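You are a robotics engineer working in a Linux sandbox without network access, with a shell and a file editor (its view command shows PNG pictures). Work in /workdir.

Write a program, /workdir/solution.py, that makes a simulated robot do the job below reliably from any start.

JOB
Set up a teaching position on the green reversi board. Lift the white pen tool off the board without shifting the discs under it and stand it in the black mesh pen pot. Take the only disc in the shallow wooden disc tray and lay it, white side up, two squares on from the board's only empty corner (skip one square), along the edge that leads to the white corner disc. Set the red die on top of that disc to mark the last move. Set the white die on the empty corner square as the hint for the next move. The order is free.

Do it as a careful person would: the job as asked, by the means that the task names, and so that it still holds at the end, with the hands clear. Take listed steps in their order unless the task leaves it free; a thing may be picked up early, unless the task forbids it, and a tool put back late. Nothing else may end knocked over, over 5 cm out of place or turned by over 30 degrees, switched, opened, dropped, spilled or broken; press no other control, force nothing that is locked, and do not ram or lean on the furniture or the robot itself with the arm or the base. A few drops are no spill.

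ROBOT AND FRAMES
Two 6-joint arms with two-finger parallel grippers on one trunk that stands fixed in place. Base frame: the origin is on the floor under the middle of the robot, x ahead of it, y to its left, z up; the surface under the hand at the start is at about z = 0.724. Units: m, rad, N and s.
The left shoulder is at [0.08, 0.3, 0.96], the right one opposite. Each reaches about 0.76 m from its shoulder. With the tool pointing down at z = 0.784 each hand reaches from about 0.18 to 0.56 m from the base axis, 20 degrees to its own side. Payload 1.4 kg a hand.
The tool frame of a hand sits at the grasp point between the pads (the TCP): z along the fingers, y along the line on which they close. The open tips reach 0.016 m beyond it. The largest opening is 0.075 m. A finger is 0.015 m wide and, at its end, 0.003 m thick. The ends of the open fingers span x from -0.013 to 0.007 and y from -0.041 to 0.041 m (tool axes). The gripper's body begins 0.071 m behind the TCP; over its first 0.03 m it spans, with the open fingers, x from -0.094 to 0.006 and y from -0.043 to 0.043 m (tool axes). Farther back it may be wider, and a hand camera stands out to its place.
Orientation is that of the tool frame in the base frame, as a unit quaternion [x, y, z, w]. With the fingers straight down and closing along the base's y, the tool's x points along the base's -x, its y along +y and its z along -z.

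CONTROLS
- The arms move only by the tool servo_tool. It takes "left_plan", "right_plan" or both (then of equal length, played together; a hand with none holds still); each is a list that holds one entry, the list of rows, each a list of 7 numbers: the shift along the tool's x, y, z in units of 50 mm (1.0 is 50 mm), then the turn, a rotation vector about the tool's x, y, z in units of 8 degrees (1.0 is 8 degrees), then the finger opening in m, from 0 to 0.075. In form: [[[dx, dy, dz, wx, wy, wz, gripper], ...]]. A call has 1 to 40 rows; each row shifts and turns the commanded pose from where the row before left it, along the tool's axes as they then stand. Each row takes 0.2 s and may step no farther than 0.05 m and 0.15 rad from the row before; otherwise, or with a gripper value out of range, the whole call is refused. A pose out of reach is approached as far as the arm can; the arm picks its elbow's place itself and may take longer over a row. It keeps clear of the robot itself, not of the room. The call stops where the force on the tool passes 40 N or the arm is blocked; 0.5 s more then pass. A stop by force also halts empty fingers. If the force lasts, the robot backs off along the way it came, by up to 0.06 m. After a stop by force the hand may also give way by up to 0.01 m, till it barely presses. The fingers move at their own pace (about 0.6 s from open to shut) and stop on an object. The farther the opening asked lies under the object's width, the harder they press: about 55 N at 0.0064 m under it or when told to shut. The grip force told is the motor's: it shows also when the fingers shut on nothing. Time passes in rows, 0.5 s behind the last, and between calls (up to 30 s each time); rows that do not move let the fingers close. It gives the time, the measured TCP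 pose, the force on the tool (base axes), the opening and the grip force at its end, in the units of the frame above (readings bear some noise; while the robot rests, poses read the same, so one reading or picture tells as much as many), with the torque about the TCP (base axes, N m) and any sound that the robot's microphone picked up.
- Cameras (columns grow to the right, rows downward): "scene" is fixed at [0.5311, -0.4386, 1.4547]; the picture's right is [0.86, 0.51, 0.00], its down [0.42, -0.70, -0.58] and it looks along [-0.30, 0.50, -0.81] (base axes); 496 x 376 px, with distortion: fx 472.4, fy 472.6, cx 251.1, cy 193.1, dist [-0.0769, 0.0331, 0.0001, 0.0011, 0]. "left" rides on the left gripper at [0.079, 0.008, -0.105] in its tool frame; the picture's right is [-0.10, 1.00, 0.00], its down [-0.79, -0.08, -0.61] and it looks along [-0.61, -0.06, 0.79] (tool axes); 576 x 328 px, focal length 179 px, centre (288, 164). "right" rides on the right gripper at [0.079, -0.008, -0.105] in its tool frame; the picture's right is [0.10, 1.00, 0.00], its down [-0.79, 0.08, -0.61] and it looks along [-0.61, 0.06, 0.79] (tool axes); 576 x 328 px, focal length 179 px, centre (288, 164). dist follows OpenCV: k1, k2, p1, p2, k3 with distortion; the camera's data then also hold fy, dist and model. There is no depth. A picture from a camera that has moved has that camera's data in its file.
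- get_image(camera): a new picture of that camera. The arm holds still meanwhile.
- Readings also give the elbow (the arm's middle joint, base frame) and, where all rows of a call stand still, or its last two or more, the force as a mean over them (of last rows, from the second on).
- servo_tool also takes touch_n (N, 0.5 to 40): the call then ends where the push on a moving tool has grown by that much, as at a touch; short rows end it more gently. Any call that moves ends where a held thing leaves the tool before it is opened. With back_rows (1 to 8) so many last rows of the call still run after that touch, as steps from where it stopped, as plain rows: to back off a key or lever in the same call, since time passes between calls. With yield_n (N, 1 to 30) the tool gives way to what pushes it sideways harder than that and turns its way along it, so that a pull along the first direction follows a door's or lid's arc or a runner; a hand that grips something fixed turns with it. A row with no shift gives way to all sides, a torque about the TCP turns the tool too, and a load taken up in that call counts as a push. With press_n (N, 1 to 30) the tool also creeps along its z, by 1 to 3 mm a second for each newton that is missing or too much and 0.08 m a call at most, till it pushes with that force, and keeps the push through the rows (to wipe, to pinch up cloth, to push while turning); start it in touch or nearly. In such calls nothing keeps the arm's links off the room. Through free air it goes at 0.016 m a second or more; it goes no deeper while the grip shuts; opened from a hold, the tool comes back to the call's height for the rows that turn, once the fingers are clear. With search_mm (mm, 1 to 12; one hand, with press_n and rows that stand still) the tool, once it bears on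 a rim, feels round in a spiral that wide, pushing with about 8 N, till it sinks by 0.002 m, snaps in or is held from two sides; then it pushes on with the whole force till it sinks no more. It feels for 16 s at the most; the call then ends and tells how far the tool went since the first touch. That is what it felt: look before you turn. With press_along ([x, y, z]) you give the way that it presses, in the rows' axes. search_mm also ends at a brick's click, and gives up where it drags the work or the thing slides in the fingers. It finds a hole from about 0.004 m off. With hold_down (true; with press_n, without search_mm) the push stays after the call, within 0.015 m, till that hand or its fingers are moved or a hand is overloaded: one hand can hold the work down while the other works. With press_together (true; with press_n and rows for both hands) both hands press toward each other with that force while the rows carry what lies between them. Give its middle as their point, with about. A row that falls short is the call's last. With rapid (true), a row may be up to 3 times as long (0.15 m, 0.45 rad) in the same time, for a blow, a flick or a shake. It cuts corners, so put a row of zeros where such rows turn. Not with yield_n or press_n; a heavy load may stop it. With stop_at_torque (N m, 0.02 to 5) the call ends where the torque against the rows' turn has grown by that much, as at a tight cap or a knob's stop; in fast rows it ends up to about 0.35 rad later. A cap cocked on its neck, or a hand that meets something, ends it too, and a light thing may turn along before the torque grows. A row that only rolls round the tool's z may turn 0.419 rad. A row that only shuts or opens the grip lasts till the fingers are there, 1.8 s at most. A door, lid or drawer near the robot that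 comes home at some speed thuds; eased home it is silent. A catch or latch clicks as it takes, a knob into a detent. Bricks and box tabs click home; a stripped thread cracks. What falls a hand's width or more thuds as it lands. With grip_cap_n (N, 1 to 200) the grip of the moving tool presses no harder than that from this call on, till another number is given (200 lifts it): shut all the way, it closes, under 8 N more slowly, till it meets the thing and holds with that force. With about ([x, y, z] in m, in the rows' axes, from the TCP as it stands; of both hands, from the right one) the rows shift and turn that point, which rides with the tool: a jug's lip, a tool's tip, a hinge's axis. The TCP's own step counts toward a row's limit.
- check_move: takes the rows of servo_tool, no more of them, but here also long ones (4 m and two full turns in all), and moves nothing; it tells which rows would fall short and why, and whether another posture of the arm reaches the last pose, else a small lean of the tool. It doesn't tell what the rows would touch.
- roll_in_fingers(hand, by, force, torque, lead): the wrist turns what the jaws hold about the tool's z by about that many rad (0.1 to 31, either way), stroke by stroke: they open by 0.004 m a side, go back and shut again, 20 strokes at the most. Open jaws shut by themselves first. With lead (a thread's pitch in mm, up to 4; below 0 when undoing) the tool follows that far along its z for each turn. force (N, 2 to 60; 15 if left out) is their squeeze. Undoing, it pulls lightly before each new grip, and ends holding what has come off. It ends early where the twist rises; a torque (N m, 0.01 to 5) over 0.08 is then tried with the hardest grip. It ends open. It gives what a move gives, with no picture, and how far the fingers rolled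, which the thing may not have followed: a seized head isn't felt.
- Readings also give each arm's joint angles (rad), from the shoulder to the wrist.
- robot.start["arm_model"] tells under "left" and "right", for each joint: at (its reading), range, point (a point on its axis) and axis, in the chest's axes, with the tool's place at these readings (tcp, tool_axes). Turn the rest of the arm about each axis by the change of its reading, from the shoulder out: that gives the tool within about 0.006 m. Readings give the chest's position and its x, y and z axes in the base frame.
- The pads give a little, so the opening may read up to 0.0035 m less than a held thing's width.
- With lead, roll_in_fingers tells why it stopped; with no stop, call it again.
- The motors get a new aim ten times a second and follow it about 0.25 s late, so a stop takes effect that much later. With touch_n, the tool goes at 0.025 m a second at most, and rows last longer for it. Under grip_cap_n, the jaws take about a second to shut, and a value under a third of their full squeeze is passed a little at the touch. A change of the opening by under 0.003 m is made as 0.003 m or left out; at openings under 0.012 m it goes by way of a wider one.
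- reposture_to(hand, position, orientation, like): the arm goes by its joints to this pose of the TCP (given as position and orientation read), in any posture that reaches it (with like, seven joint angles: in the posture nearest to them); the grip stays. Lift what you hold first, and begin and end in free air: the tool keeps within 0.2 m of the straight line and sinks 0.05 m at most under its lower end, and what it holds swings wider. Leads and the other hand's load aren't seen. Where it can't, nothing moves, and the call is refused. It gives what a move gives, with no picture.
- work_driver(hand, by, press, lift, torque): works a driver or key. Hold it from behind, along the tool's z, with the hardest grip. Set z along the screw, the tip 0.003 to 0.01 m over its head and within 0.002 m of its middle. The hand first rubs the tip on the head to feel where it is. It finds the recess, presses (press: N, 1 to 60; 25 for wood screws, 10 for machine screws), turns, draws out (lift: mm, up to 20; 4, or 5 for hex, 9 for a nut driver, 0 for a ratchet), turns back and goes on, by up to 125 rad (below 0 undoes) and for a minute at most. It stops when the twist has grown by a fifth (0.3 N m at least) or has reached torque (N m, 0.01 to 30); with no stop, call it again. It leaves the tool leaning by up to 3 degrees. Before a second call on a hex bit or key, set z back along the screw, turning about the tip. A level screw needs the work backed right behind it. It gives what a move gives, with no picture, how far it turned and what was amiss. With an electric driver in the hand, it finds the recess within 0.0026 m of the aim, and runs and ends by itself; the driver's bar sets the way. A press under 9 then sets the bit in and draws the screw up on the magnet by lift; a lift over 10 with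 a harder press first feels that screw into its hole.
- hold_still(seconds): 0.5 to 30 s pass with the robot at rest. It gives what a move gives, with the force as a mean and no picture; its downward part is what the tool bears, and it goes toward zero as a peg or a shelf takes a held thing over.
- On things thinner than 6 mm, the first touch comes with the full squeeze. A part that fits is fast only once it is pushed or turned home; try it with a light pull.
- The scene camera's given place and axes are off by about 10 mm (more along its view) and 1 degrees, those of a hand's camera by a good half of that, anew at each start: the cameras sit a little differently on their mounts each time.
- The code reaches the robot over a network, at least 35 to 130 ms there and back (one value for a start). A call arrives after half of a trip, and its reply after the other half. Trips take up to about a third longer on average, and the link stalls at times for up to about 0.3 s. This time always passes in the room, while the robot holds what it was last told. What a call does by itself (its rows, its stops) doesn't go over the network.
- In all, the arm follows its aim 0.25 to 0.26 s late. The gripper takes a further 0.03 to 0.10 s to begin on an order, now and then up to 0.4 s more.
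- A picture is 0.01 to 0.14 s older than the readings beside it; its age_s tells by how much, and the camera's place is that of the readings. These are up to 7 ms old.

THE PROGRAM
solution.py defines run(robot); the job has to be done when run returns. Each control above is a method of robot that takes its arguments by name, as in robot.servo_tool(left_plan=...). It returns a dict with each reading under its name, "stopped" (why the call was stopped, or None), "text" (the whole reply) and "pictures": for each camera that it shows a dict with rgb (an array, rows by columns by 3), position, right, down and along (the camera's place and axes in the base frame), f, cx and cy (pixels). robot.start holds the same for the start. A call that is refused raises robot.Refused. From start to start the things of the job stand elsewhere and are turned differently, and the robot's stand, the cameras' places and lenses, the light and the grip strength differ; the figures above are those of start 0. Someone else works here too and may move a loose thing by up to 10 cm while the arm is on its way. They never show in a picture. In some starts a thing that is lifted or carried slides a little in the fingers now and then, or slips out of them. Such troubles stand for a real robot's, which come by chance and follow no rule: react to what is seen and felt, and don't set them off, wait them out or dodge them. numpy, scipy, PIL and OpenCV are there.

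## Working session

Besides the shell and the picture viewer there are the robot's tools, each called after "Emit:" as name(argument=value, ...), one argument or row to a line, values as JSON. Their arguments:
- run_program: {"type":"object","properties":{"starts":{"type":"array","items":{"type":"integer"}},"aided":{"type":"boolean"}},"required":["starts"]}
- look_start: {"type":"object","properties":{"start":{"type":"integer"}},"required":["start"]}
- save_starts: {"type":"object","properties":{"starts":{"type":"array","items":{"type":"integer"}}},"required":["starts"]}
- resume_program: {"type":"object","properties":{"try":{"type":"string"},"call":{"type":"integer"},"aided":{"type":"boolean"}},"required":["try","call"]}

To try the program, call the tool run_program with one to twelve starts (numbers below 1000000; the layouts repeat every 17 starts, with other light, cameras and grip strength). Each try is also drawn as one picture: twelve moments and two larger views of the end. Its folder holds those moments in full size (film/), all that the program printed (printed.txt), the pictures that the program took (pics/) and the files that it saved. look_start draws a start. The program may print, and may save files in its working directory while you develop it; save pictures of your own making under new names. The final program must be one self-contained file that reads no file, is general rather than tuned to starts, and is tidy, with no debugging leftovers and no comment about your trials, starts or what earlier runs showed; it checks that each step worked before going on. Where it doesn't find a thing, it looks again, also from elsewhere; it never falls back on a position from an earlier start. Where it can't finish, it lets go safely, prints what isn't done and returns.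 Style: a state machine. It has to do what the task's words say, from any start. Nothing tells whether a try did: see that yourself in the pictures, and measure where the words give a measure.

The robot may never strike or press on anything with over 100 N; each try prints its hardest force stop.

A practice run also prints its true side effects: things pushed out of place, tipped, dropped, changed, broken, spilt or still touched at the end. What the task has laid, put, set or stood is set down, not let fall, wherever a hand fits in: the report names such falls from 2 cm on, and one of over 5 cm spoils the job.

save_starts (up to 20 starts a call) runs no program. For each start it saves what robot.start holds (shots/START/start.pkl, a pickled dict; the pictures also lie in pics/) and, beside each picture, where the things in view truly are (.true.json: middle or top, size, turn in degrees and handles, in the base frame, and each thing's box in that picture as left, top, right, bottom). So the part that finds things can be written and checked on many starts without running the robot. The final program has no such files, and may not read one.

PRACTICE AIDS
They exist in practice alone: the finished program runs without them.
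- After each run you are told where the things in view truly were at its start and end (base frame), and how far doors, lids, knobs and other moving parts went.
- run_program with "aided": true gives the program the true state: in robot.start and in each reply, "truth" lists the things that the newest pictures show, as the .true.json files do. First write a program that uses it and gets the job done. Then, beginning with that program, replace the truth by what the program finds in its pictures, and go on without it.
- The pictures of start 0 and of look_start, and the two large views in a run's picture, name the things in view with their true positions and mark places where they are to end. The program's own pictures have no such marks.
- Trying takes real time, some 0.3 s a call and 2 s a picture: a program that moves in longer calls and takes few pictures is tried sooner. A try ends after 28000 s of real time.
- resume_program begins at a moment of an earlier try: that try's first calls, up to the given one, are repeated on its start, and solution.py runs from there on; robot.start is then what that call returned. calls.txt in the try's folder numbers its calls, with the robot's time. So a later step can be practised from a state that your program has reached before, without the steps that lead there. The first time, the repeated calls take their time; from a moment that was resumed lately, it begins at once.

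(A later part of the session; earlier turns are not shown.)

View /workdir/runs/024_start1001/film.png

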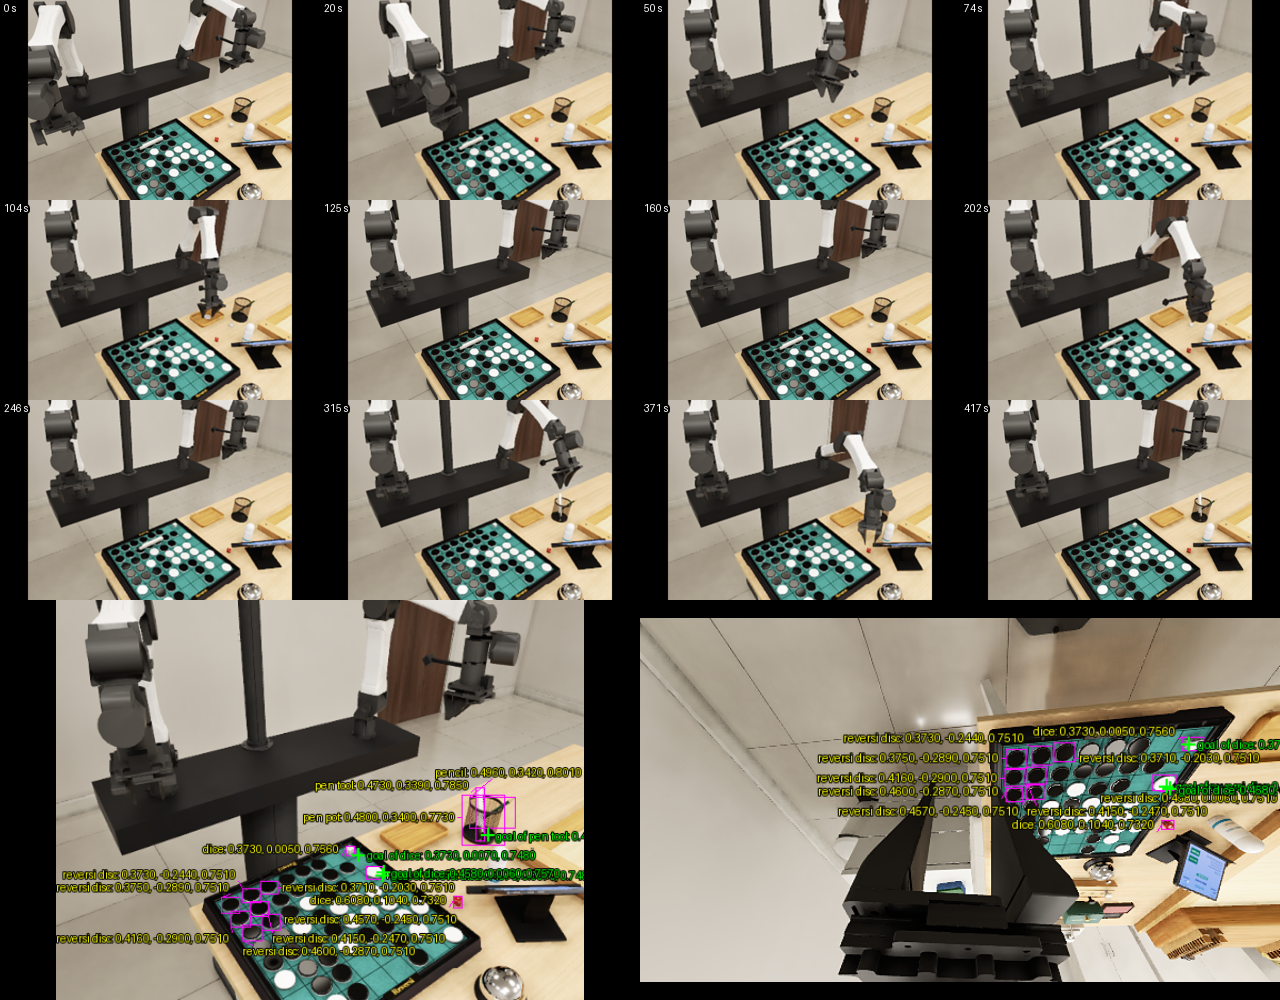

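```bash
cd /workdir; ls; wc -l src/*.py; cat build.sh
```

```text
__pycache__
an1.py
an10.py
an11.py
an12.py
an13.py
an14.py
an15.py
an16.py
an17.py
an18.py
an19.py
an2.py
an20.py
an21.py
an22.py
an23.py
an24.py
an25.py
an26.py
an27.py
an28.py
an29.py
an3.py
an30.py
an31.py
an32.py
an33.py
an34.py
an35.py
an36.py
an37.py
an38.py
an39.py
an4.py
an40.py
an41.py
an42.py
an43.py
an44.py
an45.py
an46.py
an47.py
an48.py
an49.py
an5.py
an50.py
an51.py
an52.py
an53.py
an54.py
an55.py
an56.py
an57.py
an6.py
an7.py
an8.py
an9.py
bad_disc.pkl
bad_pen.pkl
bad_red.pkl
bad_white.pkl
build.sh
cal.pkl
core.py
dev.py
exp2.py
exp3.py
exp4.py
exp5.py
exp_base.py
fake.py
fallback_013.py
faults.py
kin.py
logs.py
mkworlds.py
mont.py
patch1.py
patch2.py
patch3.py
patch4.py
patch5.py
patch6.py
pics
rep.pkl
runs
s1.txt
s2.txt
s3.txt
s4.txt
shots
solution.py
src
src_016
start0
stress.py
tab.py
v
vis.py
world_stub.py
worlds.pkl
  132 src/a_geometry.py
  118 src/b_view.py
  218 src/c_board.py
  241 src/d_arm.py
   74 src/e_rig.py
   63 src/f_things.py
  221 src/g1_room.py
  239 src/g2_see.py
  344 src/h_job.py
 1650 total
#!/bin/bash
cd /workdir
cat src/*.py > core.py
case $1 in
 dev) (cat core.py; echo "STATES='find_board calibrate survey approach pick place hand_over insert recover put_back give_up finish slide'.split(); FAULT='$2'"; cat dev.py faults.py) > solution.py;;
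 final) cp core.py solution.py;;
esac
python3 -m py_compile solution.py
```

```bash
cd /workdir; cat src/h_job.py
```

```text
# ---------------------------------------------------------------- the job

class Job:
    """The state machine: each state is a method that returns the next state."""

    def __init__(self, robot):
        self.rig = Rig(robot)
        self.left, self.right = self.rig.arms["left"], self.rig.arms["right"]
        self.tries, self.open_steps = dict.fromkeys(THINGS, 0), list(THINGS)
        self.world = self.name = self.arm = self.grasp = self.in_hand = self.carry_on = None
        self.setbacks, self.outlooks = 0, itertools.cycle(BOARD_VIEWS)

    def run(self):
        state, remedies = self.find_board, iter([self.recover] * TROUBLES + [self.give_up] * 2)
        while state is not None:
            try:
                state = state()
            except (Trouble, LookupError, TypeError, ValueError, cv2.error) as trouble:  # also from odd pictures
                print(f"Trouble: {trouble}.")
                state = next(remedies, None)
        print("Not done: " + ", ".join(self.open_steps) + "." if self.open_steps else "The position is set up.")

    # ------------------------------------------------------------ ways

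    @property
    def table(self):
        return self.rig.board.table if self.rig.board else TABLE_GUESS

    def holds(self, arm):
        return self.in_hand is not None and arm is self.arm

    def travel(self, arm, goal):
        """Goes to a pose by the lowest way that is clear."""
        room, start = self.world and self.world.where and self.world.room(None), arm.pose
        points = hand_points(arm.opening)
        if self.holds(arm):
            points = np.vstack([points, transform(self.in_hand, THINGS[self.name].points)])
        options = []
        for height in (0, 0.07, 0.1, 0.14, 0.19, 0.25, 0.3) if room else (0.22, 0.18, 0):
            lifts = np.maximum(self.table + height - np.array([start[2, 3], goal[2, 3]]), 0)
            rise, above = [shifted(start, lifts[0] * UP)] if lifts[0] else [], [shifted(goal, lifts[1] * UP)]
            whole = arm.path(rise + above + [goal], 0.03)
            if whole is None:
                continue
            across = arm.path(rise + above, 0.03)[len(arm.path(rise, 0.03)) - 1:]
            poses = [reading @ arm.departure(joints, arm.error) for reading, joints in across]
            clearance = min(room.clearance(transform(pose, points)).min() for pose in poses) if room else 1
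            options.append((clearance, whole))
            if clearance > 0.016:
                break
        self.rig.follow(arm, best(options)[1] if options else None)

    def park(self, arm):
        side, (height, pitch) = np.sign(arm.points[0, 1]), (0.3, 0.35) if self.holds(arm) else (0.26, 0.05)
        spot = np.r_[arm.points[0, :2], self.table + height] + 0.22 * heading(0.4 * side)
        if np.linalg.norm(arm.pose[:3, 3] - spot) > 0.05:
            self.travel(arm, frame(tool_axes(0.2 * side, pitch), spot))

    def park_both(self):
        for arm in sorted((self.right, self.left), key=self.holds):
            self.park(arm)

    def reach(self, arm, goal):
        """Goes to a pose with the other arm out of the way."""
        self.park(self.left if arm is self.right else self.right)
        self.travel(arm, goal)

    def look_at(self, arm, target, turn=0.0, pitch=0.12, roll=0.0, distance=0.24):
        """A picture of the hand's camera, taken toward a point from the nearest pose within reach."""
        for lean in np.arange(pitch, 0.9, 0.12):
            axes = tool_axes(arm.bearing(target) + turn, lean, roll)
            pose = frame(axes, target + axes[:, 2] * distance / axes[2, 2])
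            if arm.ease(pose) > 0.05:
                self.reach(arm, pose)
                break
        return self.rig.look(arm.name)

    def overview(self, name, bearing, distance):
        arm = self.rig.arms[name]
        return self.look_at(arm, np.r_[arm.points[0, :2], self.table] + distance * heading(bearing))

    def look_around(self):
        """Takes pictures from more and more places until all things are found."""
        self.park_both()
        views, held = self.rig.scene_views(), self.name if self.in_hand is not None else None
        for scene in views:
            self.rig.board.follow(scene)
        outlooks = [outlook for outlook in SURVEY_VIEWS if not self.holds(self.rig.arms[outlook[0]])]
        for count, outlook in enumerate(outlooks, 1):
            views.append(self.overview(*outlook))
            if count >= (3 if self.world.placed else 4) or count == len(outlooks):
                self.world.recognise(views, held)
                if self.world.missing() <= {held}:
                    break

    def lower(self, goal, heights, way=UP, arm=None):
        """Comes down in steps, since each step corrects the one before."""
        arm = arm or self.arm
        for height in heights:
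            stop = shifted(goal, height * way)
            self.rig.move(arm, stop, step=0.01)
            if np.linalg.norm((arm.pose - stop)[:3, 3]) > 0.01:
                raise Trouble(f"something is in the {arm.name} hand's way")

    def touch_down(self, goal, heights, way=UP):
        """Comes down until the held thing stands, which is early if it has slid in the fingers."""
        for height in heights:
            stop = shifted(goal, height * way)
            self.rig.move(self.arm, stop, step=0.01)
            if self.arm.pose[2, 3] > stop[2, 3] + 0.005:
                break

    def has_hold(self):
        return -0.008 < self.arm.opening - THINGS[self.name].width < 0.007 and self.arm.grip == 0

    def check_hold(self):
        if not self.has_hold():
            raise Trouble(f"the {self.name} isn't in the {self.arm.name} hand")

    def let_go(self, spare, rise):
        """Opens the hand and draws it up."""
        arm = self.arm
        self.rig.set_grip(arm, THINGS[self.name].width + spare)
        self.in_hand = None
        self.rig.move(arm, shifted(arm.pose, 0.012 * UP), shifted(arm.pose, rise * UP), step=0.01)

    def aim(self):
        """Corrects the grasp by a close look; False if the thing lies too differently for that."""
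        before = self.world.where[self.name]
        now = self.world.look_closer(self.name, self.rig.look(self.arm.name))
        if now is None:
            raise Trouble(f"the {self.name} isn't where it was")
        change = untwist(inverse(before) @ now)
        self.grasp = now @ inverse(before) @ self.grasp
        return np.linalg.norm(change[:3]) < 0.01 and abs(change[5]) < 0.3

    # ------------------------------------------------------------ states

    def find_board(self):
        """Begins afresh, each time with a look from another place."""
        rig, outlook = self.rig, next(self.outlooks)
        rig.forget()
        self.park_both()
        scene = rig.look("scene")
        view = self.overview(*outlook) if outlook else scene
        rig.board = Board.find(view)
        if rig.board is None:
            raise Trouble("the board isn't in view")
        rig.board.note(view)
        rig.bare_table = rig.board.table_beside(view)
        return functools.partial(self.calibrate, scene)

    def calibrate(self, scene):
        """Learns from the board's grid where the hands and cameras truly are."""
        rig, board = self.rig, self.rig.board
        for arm in (self.right, self.left):
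            middle, side = board.pose[:3, 3], np.sign(arm.points[0, 1])
            target = middle - 0.12 * heading(arm.bearing(middle))
            views = [self.look_at(arm, target, side * turn, pitch, roll, distance)
                     for turn, pitch, roll, distance in CALIBRATION_VIEWS]
            fitted = [view for view in views if view.fitted]
            for view in fitted:
                board.note(view)
            bearings = [0.9, 0.5, 0.0, 0.7, 1.1, 0.25]
            while len(fitted) < 3 or not arm.learn_fingertips(views):
                if len(fitted) < 3 or not bearings:
                    raise Trouble(f"the {arm.name} hand's camera can't be calibrated")
                views.append(self.overview(arm.name, side * bearings.pop(0), 0.42))
            rig.whites[arm.name] = board.white_in(fitted)
        if board.targets() is None:
            raise Trouble("the board's corners aren't clear")
        viewpoint = board.viewpoint(scene)
        if viewpoint is not None:
            rig.scene_pose = scene.pose = board.pose @ viewpoint
            rig.whites["scene"] = board.white_in([scene])
        self.world = World(board)
        return self.survey

    def survey(self):
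        """Looks at the whole table and chooses the open step that has been tried least."""
        world = self.world
        self.look_around()
        self.open_steps = [name for name in THINGS if name not in world.placed]
        ready = [name for name in self.open_steps if name in world.where and self.tries[name] < TRIES
                 and {"red die": "disc" in world.placed, "pen": "pot" in world.where}.get(name, True)]
        if not ready:
            return self.finish
        self.name = min(ready, key=lambda name: self.tries[name] // 2)
        self.tries[self.name] += 1
        return self.approach

    def approach(self):
        """Goes above the thing until a look from there finds it where it is expected."""
        for _ in range(4):
            plan = plan_grasp(self.rig.arms, self.world, self.name)
            if plan is None and self.name != "pen":
                plan = plan_slide(self.rig.arms, self.world, self.name)
            if plan is None:
                raise Trouble(f"the {self.name} is out of reach")
            self.arm, self.grasp, *shift = plan
            self.reach(self.arm, shifted(self.grasp, HOVER * UP))
            self.rig.set_grip(self.arm, THINGS[self.name].width + SPARE)
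            if self.aim():
                self.lower(self.grasp, (0.024,))
                if self.aim():
                    return functools.partial(self.slide, *shift) if shift else self.pick
        raise Trouble(f"the {self.name} doesn't stay in its place")

    def slide(self, shift):
        """Draws a thing that leaves the fingers no room into the open, pressing lightly on its top."""
        arm = self.arm
        self.rig.set_grip(arm, 0.0)
        self.lower(self.grasp, (0.011, 0.004, -0.002))
        self.rig.move(arm, shifted(self.grasp, shift - 0.002 * UP), step=0.003)
        self.rig.move(arm, shifted(self.grasp, shift + HOVER * UP), step=0.008)
        self.rig.set_grip(arm, THINGS[self.name].width + SPARE)
        return self.survey

    def pick(self):
        arm = self.arm
        self.lower(self.grasp, (0.011, 0.004, 0))
        self.rig.settle(arm, self.grasp, 0.002, 2)
        self.rig.set_grip(arm, 0.0)
        self.check_hold()
        self.in_hand = pinched(arm.pose, self.world.where.pop(self.name), THINGS[self.name])
        self.carry_on, self.setbacks = self.hand_over if self.name == "pen" else self.place, 0
        self.rig.move(arm, shifted(self.grasp, 0.01 * UP), shifted(self.grasp, HOVER * UP), step=0.008)
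        self.check_hold()
        return self.carry_on

    def place(self):
        arm, world = self.arm, self.world
        goal = plan_release(arm, world, self.name, self.in_hand)
        self.reach(arm, shifted(goal, HOVER * UP))
        self.check_hold()
        views = [self.rig.look(arm.name)]
        self.lower(goal, (0.018,))
        views.append(self.rig.look(arm.name))
        if not any(view.fitted for view in views) and not self.setbacks:
            raise Trouble("the board isn't where it was")
        self.lower(goal, (0.008,))
        if self.name == "disc":
            held = arm.pose @ self.in_hand
            quality, seen = world.fit("disc", [self.rig.look(arm.name)], held)
            if quality > 0.8 and apart(seen, held) > 0.0035:
                self.in_hand, goal = inverse(arm.pose) @ seen, shifted(goal, (held - seen)[:3, 3])
                self.lower(goal, (0.008,))
        self.lower(goal, (0.003, -0.0005))
        self.rig.settle(arm, goal, 0.002, 2)
        self.check_hold()
        world.where[self.name] = world.grounded(self.name, arm.pose @ self.in_hand)
        self.let_go(0.012, HOVER)
        return self.survey

    def hand_over(self):
        """The right hand turns the pen's tail up, and the left hand takes it from above."""
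        giver, taker = self.right, self.left
        offer, grasp = plan_hand_over(giver, taker, self.world, self.in_hand)
        self.reach(giver, offer)
        self.rig.settle(giver, offer, 0.002, 2)
        self.check_hold()
        self.rig.set_grip(taker, PEN_WIDTH + 0.03)
        pen = giver.pose @ self.in_hand
        back = -pen[:3, 0]
        self.travel(taker, shifted(pen @ grasp, 0.06 * back))
        self.lower(pen @ grasp, (0.035, 0.015, 0.005, 0), back, taker)
        self.check_hold()
        self.rig.set_grip(taker, 0.0)
        if not -0.008 < taker.opening - PEN_WIDTH < 0.007:
            raise Trouble("the left hand missed the pen")
        self.arm, self.in_hand, self.carry_on = taker, pinched(taker.pose, pen, THINGS["pen"]), self.insert
        self.rig.set_grip(giver, PEN_WIDTH + 0.03)
        self.rig.move(giver, giver.pose @ twist([0, 0, -0.06, 0, 0, 0]), step=0.015)
        self.check_hold()
        return self.insert

    def insert(self):
        """Dips the pen's point into the middle of the pot's mouth, then stands it beside the pencil."""
        arm, world = self.arm, self.world
        if "pot" not in world.where:
            raise Trouble("the pot isn't in view")
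        pot = world.where["pot"]
        pen = plan_stand(arm, world, self.in_hand, stands_in_pot(world))
        goal, back = pen @ inverse(self.in_hand), -pen[:3, 0]
        at_mouth = transform(pen, [PEN_HALF - POT_HEIGHT, 0, PEN_HEIGHT / 2])
        centred = shifted(goal, (pot[:3, 3] - at_mouth) * [0.8, 0.8, 0])
        self.reach(arm, shifted(centred, 0.13 * back))
        quality, seen = world.fit("pot", self.rig.scene_views() + [self.rig.look(arm.name)], pot)
        if quality < 0.45 or apart(seen, pot) > 0.012:
            raise Trouble("the pot isn't where it was")
        self.lower(centred, (0.11, 0.095, 0.08), back)
        world.pen_brought_to = pot
        self.lower(goal, (0.065, 0.045, 0.025), back)
        self.touch_down(goal, (0.015, 0.006, -0.002), back)
        self.check_hold()
        self.let_go(0.03, 0.07)
        return self.survey

    def put_back(self):
        """Sets the held thing down where it came from, or else on a free spot."""
        if self.carry_on == self.insert:
            stands = stands_on_table(self.world, self.rig.bare_table)
            self.grasp = plan_stand(self.arm, self.world, self.in_hand, stands) @ inverse(self.in_hand)
        self.reach(self.arm, shifted(self.grasp, HOVER * UP))
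        self.touch_down(self.grasp, (0.024, 0.016, 0.008, 0.003, 0))
        self.let_go(0.012, HOVER)
        return self.survey

    def back_off(self):
        """Opens a hand that has missed or lost its thing, and draws empty hands back from the work."""
        if self.in_hand is not None and not self.has_hold():
            self.in_hand = None
        for arm in (self.left, self.right):
            if self.holds(arm):
                continue
            if arm.grip == 0:
                self.rig.set_grip(arm, min(max(arm.opening, 0.016) + 0.016, WIDE_OPEN))
            back = UP if arm.pose[2, 2] < -0.5 else -arm.pose[:3, 2]
            path = arm.path([shifted(arm.pose, 0.05 * back)], 0.012)
            if path and arm.pose[2, 3] < self.table + 0.25:
                self.rig.follow(arm, path)

    def recover(self):
        self.back_off()
        if self.in_hand is None:
            return self.survey if self.world else self.find_board
        self.setbacks += 1
        if self.setbacks > 2:
            return self.put_back
        self.look_around()
        return self.carry_on

    def give_up(self):
        self.back_off()
        if self.in_hand is not None:
            self.put_back()
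        return self.finish

    def finish(self):
        self.park_both()


def run(robot):
    Job(robot).run()
```

```bash
cd /workdir; cat src/f_things.py src/g1_room.py
```

```text
# ---------------------------------------------------------------- things

class Shape:
    """How a thing looks: its face shows its colour, its other parts may. Its frame lies on its underside.

    It is searched at these yaws, is easily mistaken for itself turned by the twins, and counts as
    found from that contrast with its surround on.
    """

    def __init__(self, colour, face, parts, contrast, yaws=(0,), twins=(0,)):
        self.colour, self.face, self.parts, self.contrast = colour, face, parts, contrast
        self.yaws, self.twins, self.points = np.radians(yaws), np.radians(twins), np.vstack(parts)
        self.length, self.width, self.height = np.ptp(self.points, axis=0)


class Thing(Shape):
    """A thing to be moved: the fingertips' gap from its support, and how near its target it has to end."""

    def __init__(self, *looks, gap, tolerance=0.0):
        super().__init__(*looks)
        self.gap, self.tolerance = gap, tolerance


def lid(solid):
    return solid[solid[:, 2] == solid[:, 2].max()]


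def walls(half, thickness, height):
    """The four walls of a flat box."""
    return [box(half * (1 - axis) + thickness / 2 * axis, height) + side * np.r_[(half - thickness / 2) * axis, 0]
            for axis in np.eye(2) for side in (-1, 1)]


DISC = np.vstack([circle(DISC_RADIUS, 0), circle(DISC_RADIUS, DISC_HEIGHT)])
CUBE = np.vstack([lattice(*np.outer(DIE / 2 - 0.0017 * (1 - axis), [-1, 1])) for axis in np.eye(3)]) + DIE / 2 * UP
PEN_BODY = lattice([-PEN_HALF, 0.029], [-PEN_WIDTH / 2, PEN_WIDTH / 2], [0, PEN_HEIGHT])
PEN_POINT = np.vstack([lattice([0.029, 0.046], [-PEN_WIDTH / 2, PEN_WIDTH / 2], [0, PEN_HEIGHT]),
                       lattice([PEN_HALF], [-0.002, 0.002], [0.0035, 0.0075])])
POT = np.vstack([circle(POT_FOOT_RADIUS, 0), circle(POT_RADIUS, POT_HEIGHT)])
TRAY = box(TRAY_HALF, TRAY_HEIGHT)
BOTTLE = np.vstack([circle(BOTTLE_RADIUS, z) for z in (0, BOTTLE_HEIGHT - 0.009)] + [circle(0.01, BOTTLE_HEIGHT)])
DIE_TOP = lid(box([0.007, 0.007], DIE))
THINGS = {
    "disc": Thing("white", lid(DISC), [DISC], 0.65, gap=0.0003, tolerance=0.005),
    "red die": Thing("red", CUBE, [CUBE], 0.4, (0, 30, 60), (0, 35), gap=0.0025, tolerance=0.008),
    "white die": Thing("white", DIE_TOP, [CUBE], 0.58, (0, 30, 60), (0, 35), gap=0.0025, tolerance=0.008),
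    "pen": Thing("white", lid(PEN_BODY), [PEN_BODY, PEN_POINT], 0.7, range(0, 180, 6), (0, 180), gap=0.003),
}
SHAPES = {
    "tray": Shape("amber", TRAY, [TRAY], 0.45, range(0, 180, 10)),
    "pot": Shape("black", circle(POT_FOOT_RADIUS, POT_FLOOR), [POT], 0.6),
    "bottle": Shape("white", circle(0.014, BOTTLE_HEIGHT - 0.003), [BOTTLE], 0.65),
    **{name: THINGS[name] for name in ("red die", "pen", "disc", "white die")},
}


def pencil_line(foot, top):
    """Points along a pencil that leans from one bearing on the pot's floor over another on its rim."""
    foot = POT_FLOOR * UP + (POT_FOOT_RADIUS - 0.004) * heading(foot)
    rim = POT_HEIGHT * UP + (POT_RADIUS - 0.006) * heading(top)
    return foot + np.linspace(0, PENCIL_LENGTH, 24)[:, None] * unit(rim - foot)


# ---------------------------------------------------------------- planning

class Room:
    """Height maps of what the hands have to keep clear of, and of what may overhang the table."""

    CELL, CORNER, SHAPE = 0.003, np.array([0.1, -0.6]), (440, 250)
    LEVELS = np.r_[np.arange(0, 0.05, 0.004), np.arange(0.05, 0.21, 0.01)]

    def __init__(self, table, solids, clutter, overhangs):
        height = np.zeros(self.SHAPE, np.float32)
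        for solid in sorted(solids, key=lambda solid: solid[:, 2].max()):
            fill(height, (solid[:, :2] - self.CORNER) / self.CELL, solid[:, 2].max() - table)
        self.table, self.height, self.overhangs = table, np.maximum(height, clutter), overhangs

    def gaps(self):
        return np.stack([cv2.distanceTransform(np.uint8(self.height <= level + 0.001), cv2.DIST_L2, 5)
                         for level in self.LEVELS[:-1]], -1).clip(0, 100) * self.CELL

    def cells(self, points):
        cells = np.clip(np.round((points[:, :2] - self.CORNER) / self.CELL), 0, np.array(self.SHAPE[::-1]) - 1)
        return tuple(cells.astype(int).T[::-1])

    def hides(self, view, pixels, height):
        """Whether something stands between the camera and what these pixels see at that height."""
        levels = self.LEVELS[self.table + self.LEVELS > height + 0.002]
        return np.any([self.height[self.cells(view.ground(pixels, self.table + level))] > level
                       for level in levels[self.table + levels < view.pose[2, 3]]], 0)

    def clearance(self, points, floor=0.0):
        """The points' distances from all that rises above the floor's height."""
        tops = self.table + self.LEVELS[1:]
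        use = tops > floor + 0.0045
        return np.hypot(self.gaps[self.cells(points)][:, use], np.maximum(points[:, 2:] - tops[use], 0)).min(1)

    def freedom(self, pose, opening, floor):
        """A hand's clearance in multiples of what it should have; the fingertips need least."""
        local = hand_points(opening)
        points = transform(pose, local)
        above = np.where(local[:, 2] < -0.04, points[:, 2] - floor, 1)
        return (np.minimum(self.clearance(points, floor), above) / (0.0056 - 0.1 * local[:, 2])).min()

    def risk(self, pose, opening):
        """The share of a hand that lies where something may overhang."""
        points = transform(pose, hand_points(opening))
        return np.mean(points[:, 2] < self.table + self.overhangs[self.cells(points)])


def tips_at(point, axes, opening):
    """The tool's pose with its fingertips round a point and their lowest corner level with it."""
    fingers = np.vstack([finger(side, opening)[:2] for side in (-1, 1)]).reshape(-1, 3)
    position = point - axes @ PINCH
    position[2] = point[2] - (fingers @ axes[2]).min()
    return frame(axes, position)


def rate(arm, room, pose, opening, floor, cost=0.0):
    """How good a pose is to work in; None if it can't be had."""
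    freedom = room.freedom(pose, opening, floor)
    ease = arm.ease(pose) if freedom > 0.4 else -1
    if ease > 0.02:
        ease = min(ease, arm.ease(shifted(pose, HOVER * UP)))
    if ease < 0.02:
        return None
    turn = np.angle(np.exp(1j * (yaw_of(pose @ twist([0, 0, 0, 0, 0, np.pi])) - arm.bearing(pose[:3, 3]))))
    return -1 / min(freedom, 2.5) - 0.08 / min(ease, 0.4) - 0.05 * turn ** 2 - 8 * room.risk(pose, opening) - cost


def pinched(tool, pose, thing):
    """A thing's pose in the tool frame once the pads have centred it and laid themselves flat on it."""
    local = inverse(tool) @ pose
    middle, axis = thing.height / 2 * UP, local[:3, 2]
    if thing is THINGS["pen"]:
        middle[0], axis = transform(inverse(local), PINCH)[0], local[:3, 0]
    axes = rotation(np.cross(axis, unit(axis * [1, 0, 1]))) @ local[:3, :3]
    return frame(axes, transform(local, middle) * [1, 0, 1] - axes @ middle)


def release_options(arm, room, target, thing, in_hand):
    ahead = -inverse(in_hand)[:3, 0]
    for turn in np.radians(np.arange(-100, 101, 20)):
        yaw = arm.bearing(target) + turn - np.arctan2(ahead[1], ahead[0])
        pose = upright(target, yaw) @ inverse(in_hand)
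        yield rate(arm, room, pose, thing.width + 0.012, target[2]), pose


def plan_release(arm, world, name, in_hand):
    choice = best(release_options(arm, world.room(name), world.target(name), THINGS[name], in_hand))
    if choice is None:
        raise Trouble(f"the {name}'s place is out of reach")
    return choice[1]


def grasp_options(arms, world, name, pitches, turns, rolls=(0,), lifts=(0,)):
    """For each arm and pitch, the best grasp from which the thing can also be set down level."""
    thing, room, pose = THINGS[name], world.room(name), world.where[name]
    opening = thing.width + SPARE
    for arm, pitch in itertools.product(arms, np.radians(pitches)):
        takes = []
        for turn, roll, lift in itertools.product(np.radians(turns), np.radians(rolls), lifts):
            axes = tool_axes(yaw_of(pose) + turn, pitch, roll)
            grasp = tips_at(pose[:3, 3] + (thing.gap + lift) * UP, axes, opening)
            cost = 2 * abs(roll) + 100 * lift + 0.6 * (name != "disc") * abs(np.sin(2 * turn))
            takes.append((rate(arm, room, grasp, opening, pose[2, 3] + lift, cost), grasp))
        take = best(takes)
        leave = take and best(release_options(arm, room, world.target(name), thing, pinched(take[1], pose, thing)))
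        if leave:
            yield take[0] + leave[0] - 2 * (pitch - 0.3) ** 2, (arm, take[1])


def pen_grasp_options(arm, world):
    """Grasps just ahead of the pen's middle, with the hand's back toward its point."""
    room, pose, opening = world.room("pen"), world.where["pen"], PEN_WIDTH + SPARE
    for pitch, skew in itertools.product(np.radians([5, 12, 20, 28, -3]), np.radians([0, -15, 15])):
        axes = tool_axes(yaw_of(pose) + np.pi + skew, pitch)
        grasp = tips_at(transform(pose, [0.012, 0, THINGS["pen"].gap]), axes, opening)
        yield rate(arm, room, grasp, opening, pose[2, 3], abs(pitch - 0.08) + 8 * abs(skew)), (arm, grasp)


def plan_grasp(arms, world, name):
    """The arm and the tool's pose that take a thing best, or None. Odd grasps are tried where plain ones are poor."""
    pitches, rolls = (6, 14, 20, 26, 32, 38), range(-24, 25, 8)
    if name == "pen":
        choice = best(pen_grasp_options(arms["right"], world))
    elif name == "disc":
        choice = best(grasp_options(arms.values(), world, name, pitches, range(0, 360, 20)))
    else:
        choice = best(grasp_options(arms.values(), world, name, pitches, range(0, 360, 90), rolls))
        if choice is None or choice[0] < -3.2:
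            choice = best(grasp_options(arms.values(), world, name, (0, *pitches, 46), range(0, 360, 15), rolls,
                                        (0, DISC_HEIGHT)))
    return choice and choice[1]


def plan_slide(arms, world, name):
    """The arm, the pose of its shut fingers on top of a thing, and the shift that draws it into the open; or None."""
    room, pose = world.room(name), world.where[name]
    top = pose[:3, 3] + THINGS[name].height * UP
    shifts = circle(0.028, 0)
    shift = shifts[np.argmax(sum(room.clearance(pose[:3, 3] + share * shifts, pose[2, 3]) for share in (0.5, 1)))]
    options = []
    for arm, turn, pitch in itertools.product(arms.values(), np.radians(range(-80, 81, 20)), (0.05, 0.25, 0.45)):
        touch = tips_at(top, tool_axes(arm.bearing(top) + turn, pitch), 0)
        ratings = [rate(arm, room, each, 0, top[2], pitch / 2) for each in (touch, shifted(touch, shift))]
        options.append((None if None in ratings else sum(ratings), (arm, touch, shift)))
    choice = best(options)
    return choice and choice[1]


def pen_upright(position, lean, spin):
    """The pen with its point down; lean is a rotation vector, position is its middle."""
    axes = rotation(lean) @ rotation(spin * UP) @ rotation([0, np.pi / 2, 0])
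    return frame(axes, position - axes @ (PEN_HEIGHT / 2 * UP))


def plan_hand_over(giver, taker, world, in_hand):
    """The giver's pose with the pen's tail up, and the taker's pose in the pen's frame."""
    room, options = world.room("pen"), []
    grasps = []
    for quarter in range(4):
        axes = rotation([quarter * np.pi / 2, 0, 0]) @ rotation([0, np.pi / 2 - 0.4, 0])
        grasps.append(frame(axes, [0.02 - PEN_HALF, 0, PEN_HEIGHT / 2] - axes @ PINCH))
    for x, y, height, yaw, pitch in itertools.product((0.34, 0.42), (-0.03, 0.05), (0.13, 0.16), (0.8, 1.2, 1.57),
                                                      (1.3, 1.55)):
        offer = frame(tool_axes(yaw, pitch), [x, y, world.board.table + height])
        clear = room.clearance(transform(offer, np.vstack([hand_points(0.05), transform(in_hand, PEN_POINT)]))).min()
        ease = giver.ease(offer) if clear > 0.02 else -1
        if ease < 0.05:
            continue
        for grasp in grasps:
            take = offer @ in_hand @ grasp
            gap = cdist(transform(offer, hand_points(0.05)), transform(take, hand_points(0.05))).min()
            both = min(ease, taker.ease(take), taker.ease(shifted(take, 0.06 * UP))) if gap > 0.02 else -1
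            if both > 0.05:
                options.append((2 * min(both, 0.4) + 10 * min(gap, 0.04) - take[2, 2] - 2 * height, (offer, grasp)))
    if not options:
        raise Trouble("the hands can't meet")
    return best(options)[1]


def plan_stand(arm, world, in_hand, stands):
    """The pen's best pose among these (rating, foot, direction of its tail)."""
    room, options = world.room("pen"), []
    for (rating, foot, up), spin in itertools.product(stands, np.radians(np.arange(0, 360, 30))):
        pen = pen_upright(foot + PEN_HALF * up, np.arccos(up[2]) * unit(np.cross(UP, up)), spin)
        tool = pen @ inverse(in_hand)
        freedom = room.freedom(tool, PEN_WIDTH + 0.03, world.board.table)
        ease = min(arm.ease(tool), arm.ease(shifted(tool, 0.13 * up))) if freedom > 0.4 else -1
        if ease > 0.05:
            options.append((rating - 1 / min(freedom, 2.5) + 2 * min(ease, 0.3), pen))
    if not options:
        raise Trouble("the pen can't be set down")
    return best(options)[1]


def stands_in_pot(world):
    """Stands on the pot's floor that are clear of the pencil and lean the way the pen will rest."""
    steps, stands = np.linspace(0, 1, 12)[:, None], []
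    for foot, mouth in itertools.product(circle(0.019, POT_FLOOR, 16), circle(0.02, POT_HEIGHT, 16)):
        way = (mouth - foot) * [1, 1, 0]
        if not 0.012 < np.linalg.norm(way) < 0.032:
            continue
        rest = next(spot for spot in mouth + np.arange(0, 0.04, 0.001)[:, None] * unit(way)
                    if np.linalg.norm(spot[:2]) > POT_RADIUS - PEN_WIDTH / 2)
        swept = np.vstack([foot + steps * (top - foot) for top in (mouth, rest)])
        clearance = cdist(swept, world.pencil).min(initial=0.025)
        stands.append((100 * clearance, world.where["pot"][:3, 3] + foot, unit(mouth - foot)))
    return sorted(stands, key=lambda stand: -stand[0])[:8]


def stands_on_table(world, table):
    """Stands from which the pen sinks on to a free stretch amid these points of the table; the flatter, the better."""
    room, stands = world.room("pen"), []
    for middle, way in itertools.product(table[::7], circle(1, 0, 8)):
        stretch = middle + np.linspace(-PEN_HALF, PEN_HALF, 12)[:, None] * way
        if cdist(stretch, table).min(1).max() < 0.01:
            stands.append((100 * room.clearance(stretch).min(), stretch[0], way))
    return [(rating - rise, foot, unit(way + rise * UP))
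            for rating, foot, way in sorted(stands, key=lambda stand: -stand[0])[:16] for rise in (0.6, 1.2)]
```

```bash
cd /workdir; cat src/g2_see.py; cat src/e_rig.py
```

```text
# ---------------------------------------------------------------- seeing

class Sighting:
    """The pixels round a shape in one picture: where they show its colour and where they lack it."""

    def __init__(self, view, shape, pose, evidence, room):
        self.view, self.shape = view, shape
        middle = shape.face.mean(0) * [1, 1, 0]
        half = abs(shape.points - middle).max(0)[:2] + 0.014 + 0.1 * shape.width
        corners = view.project(transform(pose, middle + box(half, shape.height)))
        rows, columns = np.nonzero(fill(np.zeros(view.size[::-1], np.uint8), corners, 1))
        self.stride = int(np.sqrt(len(rows) / 2500)) + 1
        self.pixels = np.c_[columns, rows][(rows % self.stride == 0) & (columns % self.stride == 0)]
        free = ~room.hides(view, self.pixels, pose[2, 3] + shape.face[:, 2].max()) if len(self.pixels) else 0
        self.shows, self.lacks = (image[self.pixels[:, 1], self.pixels[:, 0]] * free for image in evidence)
        outline = cv2.convexHull(np.float32(view.project(transform(pose, shape.face))))
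        self.area = cv2.contourArea(outline) / self.stride ** 2 + 8
        self.margin = 1.5 + min(0.4 * shape.width, 0.012) * view.scale(pose[:3, 3])

    def outside(self, pose, solids):
        return np.min([beyond(self.view.project(transform(pose, solid)), self.pixels) for solid in solids], 0)

    def score(self, pose):
        face, parts = (np.clip(0.5 - self.outside(pose, solids) / (self.stride + 0.5), 0, 1)
                       for solids in ([self.shape.face], self.shape.parts))
        return (parts @ self.shows - face @ self.lacks) / self.area

    def verdict(self, pose):
        """The share of the face that is in sight, and by how much it has more of the colour than its surround."""
        gap, seen = self.outside(pose, self.shape.parts), self.shows + self.lacks
        face, ring = self.outside(pose, [self.shape.face]) < -0.5, (gap > 1.5) & (gap < self.margin)
        filled, spilt = (self.shows[zone].sum() / (seen[zone].sum() + 1) for zone in (face, ring))
        return seen[face].sum() / self.area, filled - spilt


def fit_shape(shape, sightings, guess, turns):
    """The pose in the plane of the guess that fits the pictures best, starting from each of these turns."""
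    scale = np.array([0.005, 0.005, min(0.4, 0.012 / shape.length)])[:2 + (len(shape.yaws) > 1)]
    middle = upright(shape.face.mean(0))

    def moved(change, turn):
        x, y, yaw = np.r_[change * scale, 0][:3]
        return guess @ middle @ upright([x, y, 0], yaw + turn) @ inverse(middle)

    def cost(change, turn):
        return 0.002 * change @ change - sum(sighting.score(moved(change, turn)) for sighting in sightings)

    def descend(turn):
        change = np.zeros(len(scale))
        for size in (1.0, -0.6):
            simplex = change + size * np.vstack([0 * scale, np.eye(len(scale))])
            change = minimize(cost, change, (turn,), "Nelder-Mead",
                              options={"initial_simplex": simplex, "xatol": 0.04, "fatol": 1, "maxfev": 150}).x
        return -cost(change, turn), moved(change, turn)

    return best(map(descend, turns))[1]


def stands_out(views, colour, points):
    """How much more of a colour these points show than their surround, in all pictures but the most telling."""
    shows, seen = [], 0
    for view in views:
        shade, pixels = view.colours[colour], view.project(points)
        visible = sample(np.float32(~view.hidden), pixels)
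        shows.append(visible * sample(shade - blur(shade, 0.014 * view.scale(points.reshape(-1, 3)[0])), pixels))
        seen = seen + visible
    return (np.sum(shows, 0) - np.max(shows, 0)) / np.maximum(seen - 1, 1.5)


class World:
    """What lies where on the table."""

    STEP = 0.002
    PLANE = lattice(np.arange(0.15, 0.75, STEP), np.arange(-0.55, 0.6, STEP), [0]).reshape(300, -1, 3)

    def __init__(self, board):
        self.board, self.where, self.placed = board, {}, set()
        self.clutter = self.overhangs = np.zeros(Room.SHAPE)
        self.corner, self.square = board.targets()
        self.pencil = self.pen_end = np.zeros((0, 3))  # points, from the pot's foot
        self.pen_brought_to = None  # the pot's pose at that time

    def target(self, name):
        if name == "red die":
            return self.where["disc"][:3, 3] + DISC_HEIGHT * UP
        return transform(self.board.pose, Board.CELLS[self.square if name == "disc" else self.corner])

    def in_place(self, name):
        if name == "pen":
            return len(self.pen_end) > 0
        if name not in self.where or name == "red die" and not self.in_place("disc"):
            return False
        tolerance = THINGS[name].tolerance + 0.002 * (name in self.placed)
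        return np.linalg.norm(self.where[name][:3, 3] - self.target(name)) < tolerance

    def missing(self):
        return {name for name in ("pot", *THINGS) if name not in self.where} - ({"pen"} if len(self.pen_end) else set())

    def solids(self, name):
        return [transform(self.where[name], part) for part in SHAPES[name].parts]

    def room(self, without):
        board = self.board
        slab = [box([BOARD_HALF] * 2, 0)] + walls(np.full(2, BOARD_HALF), BOARD_HALF - 4.03 * SQUARE, BOARD_RIM)
        solids = [transform(board.pose, solid) for solid in slab] + board.discs()
        for name in self.where.keys() - {without}:
            parts = walls(TRAY_HALF, TRAY_WALL, TRAY_HEIGHT) if name == "tray" else SHAPES[name].parts
            solids += [transform(self.where[name], part) for part in parts]
        if "pot" in self.where and without != "pot":
            solids += [self.where["pot"][:3, 3] + point + box([0.005] * 2, 0.005)
                       for point in np.vstack([self.pencil, self.pen_end])]
        return Room(board.table, solids, self.clutter, self.overhangs)

    def on_board(self, points):
        return abs(transform(inverse(self.board.pose), points)[..., :2]).max(-1) < BOARD_HALF

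    def grounded(self, name, pose):
        """The pose, set down on what lies under it."""
        point, height = pose[:3, 3], self.board.table
        if self.on_board(point):
            discs = self.board.discs() + (self.solids("disc") if name != "disc" and "disc" in self.where else [])
            nearest = min(np.linalg.norm((disc.mean(0) - point)[:2]) for disc in discs)
            height = self.board.top + DISC_HEIGHT * (name == "pen" or nearest < DISC_RADIUS)
        elif name in THINGS and "tray" in self.where:
            height += TRAY_FLOOR * (abs(transform(inverse(self.where["tray"]), point)[:2]) < TRAY_HALF).all()
        return shifted(pose, (height - point[2]) * UP)

    def evidence(self, name, view):
        """Where a picture shows a thing's colour, unless another thing accounts for that, and where it doesn't."""
        colour = SHAPES[name].colour
        alike = [solid for other in self.where if other != name and SHAPES[other].colour == colour
                 for solid in self.solids(other)]
        if colour == "white":
            alike += self.board.discs(white_only=name == "pen")
        elif colour == "black":
            alike.append(self.board.solid())
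        shade = view.colours[colour]
        return shade * ~(view.hidden | view.silhouette(alike, 1)), (1 - shade) * ~view.hidden

    def candidates(self, name, views):
        """The poses at which a thing's face stands out most from its surround."""
        shape = SHAPES[name]
        level = self.board.table + 0.002 + shape.face[:, 2].mean() + BOARD_HEIGHT * self.on_board(self.PLANE)
        plane = self.PLANE + level[..., None] * UP
        shows, lacks = sum(sample(np.dstack(self.evidence(name, view)), view.project(plane))
                           for view in views).transpose(2, 0, 1)
        shade, margin = (shows + 0.1) / (shows + lacks + 0.4), min(0.5 * shape.width, 0.014)
        span = int((shape.length * 0.7 + 2 * margin) / self.STEP)
        window, matches = lattice(*[np.arange(-span, span + 1) * self.STEP] * 2, [0]), []
        for yaw in shape.yaws:
            local = (window @ rotation(yaw * UP))[:, :2]
            face = beyond(shape.face[:, :2], local) < 0
            gap = np.min([beyond(part[:, :2], local) for part in shape.parts], 0)
            ring = (gap > 0.003) & (gap < 0.003 + margin)
            kernel = np.float32(face / face.sum() - ring / ring.sum()).reshape(2 * span + 1, -1)
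            matches.append(cv2.filter2D(shade, -1, kernel))
        match, yaws = np.max(matches, 0).ravel(), shape.yaws[np.argmax(matches, 0)].ravel()
        points = plane.reshape(-1, 3)
        for _ in range(3):
            peak = match.argmax()
            yield upright(points[peak], yaws[peak])
            match[np.linalg.norm(points - points[peak], axis=1) < shape.length] = -1

    def fit(self, name, views, guess, turns=(0,), sights=0.4):
        """How convincing the best pose near a guess is if it should be in sight that often, and that pose."""
        shape, room = SHAPES[name], self.room(name)
        sightings = [Sighting(view, shape, guess, self.evidence(name, view), room) for view in views]
        sightings = [sighting for sighting in sightings if (sighting.shows + sighting.lacks).sum() > 10]
        if not sightings:
            return 0, guess
        pose = fit_shape(shape, sightings, guess, turns)
        shares, contrasts = np.array([sighting.verdict(pose) for sighting in sightings]).T
        return shares @ contrasts / max(shares.sum(), sights), pose

    def locate(self, name, views):
        """Finds a thing near its last place, or else anywhere; it is forgotten if the pictures don't show it."""
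        shape, quality, pose = SHAPES[name], 0, self.where.pop(name, None)
        if pose is not None:
            quality, pose = self.fit(name, views, self.grounded(name, pose), shape.twins, 0.6)
        if quality < shape.contrast:
            quality, pose = best(self.fit(name, views, self.grounded(name, guess), shape.twins, 1.4)
                                 for guess in self.candidates(name, views))
        if quality >= shape.contrast:
            self.where[name] = self.fit(name, views, self.grounded(name, pose), shape.twins)[1]

    def look_closer(self, name, view):
        """A thing's pose by a picture from close by, or None if it isn't where it was."""
        quality, pose = self.fit(name, [view], self.where[name], SHAPES[name].twins)
        if quality < 0.6 * SHAPES[name].contrast:
            return None
        self.where[name] = self.grounded(name, pose)
        return self.where[name]

    def look_into_pot(self, views):
        """Finds the pot, the pencil in it and, if the pen was brought there, its white end above the rim."""
        self.pen_end = self.pen_end[:0]
        self.locate("pot", views)
        if "pot" not in self.where:
            return
        pot, bearings = self.where["pot"][:3, 3], np.radians(np.arange(0, 360, 6))
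        rods = np.array([pencil_line(foot, top) for foot in bearings[::2] for top in bearings])
        quality, rod = best(zip(stands_out(views, "green", pot + rods).mean(1), rods))
        if quality > 0.15:
            self.pencil = rod
        if self.pen_brought_to is None or apart(self.where["pot"], self.pen_brought_to) > 0.11:
            return
        spots = lattice(*[np.arange(-0.054, 0.055, 0.003)] * 2, np.arange(POT_HEIGHT + 0.015, 0.137, 0.003))
        spots = spots[np.linalg.norm(spots[:, :2], axis=1) < 0.054]
        quality, spot = best(zip(stands_out(views, "white", pot + spots), spots))
        if quality > 0.35:
            self.pen_end = spot + circle(0.006, 0.004, 6)

    def carve(self, views):
        """Finds what else stands on the table: columns through which the pictures show no wood."""
        rise, (rows, columns) = 0.012, Room.SHAPE
        levels = np.arange(0, 0.15, rise)
        cells = lattice(range(0, columns, 2), range(0, rows, 2), [0]) * Room.CELL + [*Room.CORNER, self.board.table]
        known = [self.board.solid()] + [solid for name in self.where for solid in self.solids(name)]
        bare = covered = 0
        for view in views:
            pixels = view.project(cells.reshape(columns // 2, rows // 2, 1, 3) + levels[:, None] * UP)
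            telling = ~(view.hidden | view.silhouette(known, 3))
            bare = bare + sample(view.colours["wood"] * telling, pixels)
            covered = covered + sample((1 - view.colours["wood"]) * telling, pixels)
        behind_table = np.cumsum((bare[..., 0] > 1.5) & (covered[..., 0] < 0.3), 0) > 8
        solid = (covered > 2 * bare + 1.2) & behind_table[..., None]
        tops = [(solid * np.cumprod(solid | (levels < gap), 2) * (levels + rise)).max(2).T for gap in (0, 0.05)]
        self.clutter, self.overhangs = (np.kron(top * (top > 0.02), np.ones((2, 2))) for top in tops)

    def recognise(self, views, held):
        self.clutter = np.zeros(Room.SHAPE)
        self.look_into_pot(views)
        for name in SHAPES:
            if name not in (held, "pot") and not (name == "pen" and self.in_place(name)):
                self.locate(name, views)
        self.placed = {name for name in THINGS if self.in_place(name)}
        self.carve(views)


class Rig:
    """The robot: its two arms and its cameras."""

    def __init__(self, robot):
        self.robot = robot
        self.arms = {name: Arm(name, robot.start) for name in ("left", "right")}
        self.forget()

    def forget(self):
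        """Drops all that was learnt from pictures."""
        self.board = self.scene_pose = self.bare_table = None
        self.whites = {}
        for arm in self.arms.values():
            arm.forget()

    def play(self, arm, rows, **options):
        for first in range(0, len(rows), 40):
            plan = [[[float(value) for value in row] for row in rows[first:first + 40]]]
            try:
                reply = self.robot.servo_tool(**{arm.name + "_plan": plan}, **options)
            except self.robot.Refused as refusal:
                arm.command = arm.reading.copy()
                raise Trouble(f"a move was refused ({refusal})") from None
            for each in self.arms.values():
                each.read(reply)
            if reply["stopped"] or "out of reach" in reply["text"]:
                arm.command = arm.reading.copy()
                raise Trouble(reply["stopped"] or f"the {arm.name} arm fell short")

    def follow(self, arm, path):
        if path is None:
            raise Trouble(f"the {arm.name} arm can't reach")
        commands = list(arm.commands(path))
        self.play(arm, arm.rows(commands + 2 * commands[-1:]))
        if np.linalg.norm(arm.reading[:3, 3] - path[-1][0][:3, 3]) > 0.008:
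            self.play(arm, arm.rows(3 * commands[-1:]))
        arm.pressing = arm.force[2] > 4 and arm.reading[2, 3] - path[-1][0][2, 3] > 0.001

    def move(self, arm, *goals, step=0.03):
        self.follow(arm, arm.path(goals, step))

    def settle(self, arm, goal, tolerance, tries=3):
        for _ in range(tries):
            if arm.pressing or np.linalg.norm(arm.pose[:3, 3] - goal[:3, 3]) < tolerance:
                break
            self.move(arm, goal, step=0.01)

    def set_grip(self, arm, opening):
        arm.grip = opening
        self.play(arm, arm.rows([arm.command] * 2), grip_cap_n=25)

    def look(self, camera):
        """A new picture; the board's grid in it corrects the camera's pose."""
        view = View(self.robot.get_image(camera=camera)["pictures"][camera])
        view.fitted = False
        if camera == "scene" and self.scene_pose is not None:
            view.pose, view.fitted = self.scene_pose, True
        elif camera != "scene":
            arm = self.arms[camera]
            arm.reading = view.given @ inverse(arm.mount)
            view.pose = arm.camera(view.given)
            fit = self.board and self.board.match(view, arm.camera_cover(view.given))
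            view.fitted = bool(fit) and arm.learn_camera(view.given, *fit)
            view.pose = arm.camera(view.given)
        view.hidden = view.silhouette([solid for arm in self.arms.values() for solid in arm.solids()], 2)
        if camera in self.whites:
            view.sort_colours(self.whites[camera], self.bare_table)
        return view

    def scene_views(self):
        """A picture of the fixed camera, if that is tied to the board."""
        return [] if self.scene_pose is None else [self.look("scene")]
```

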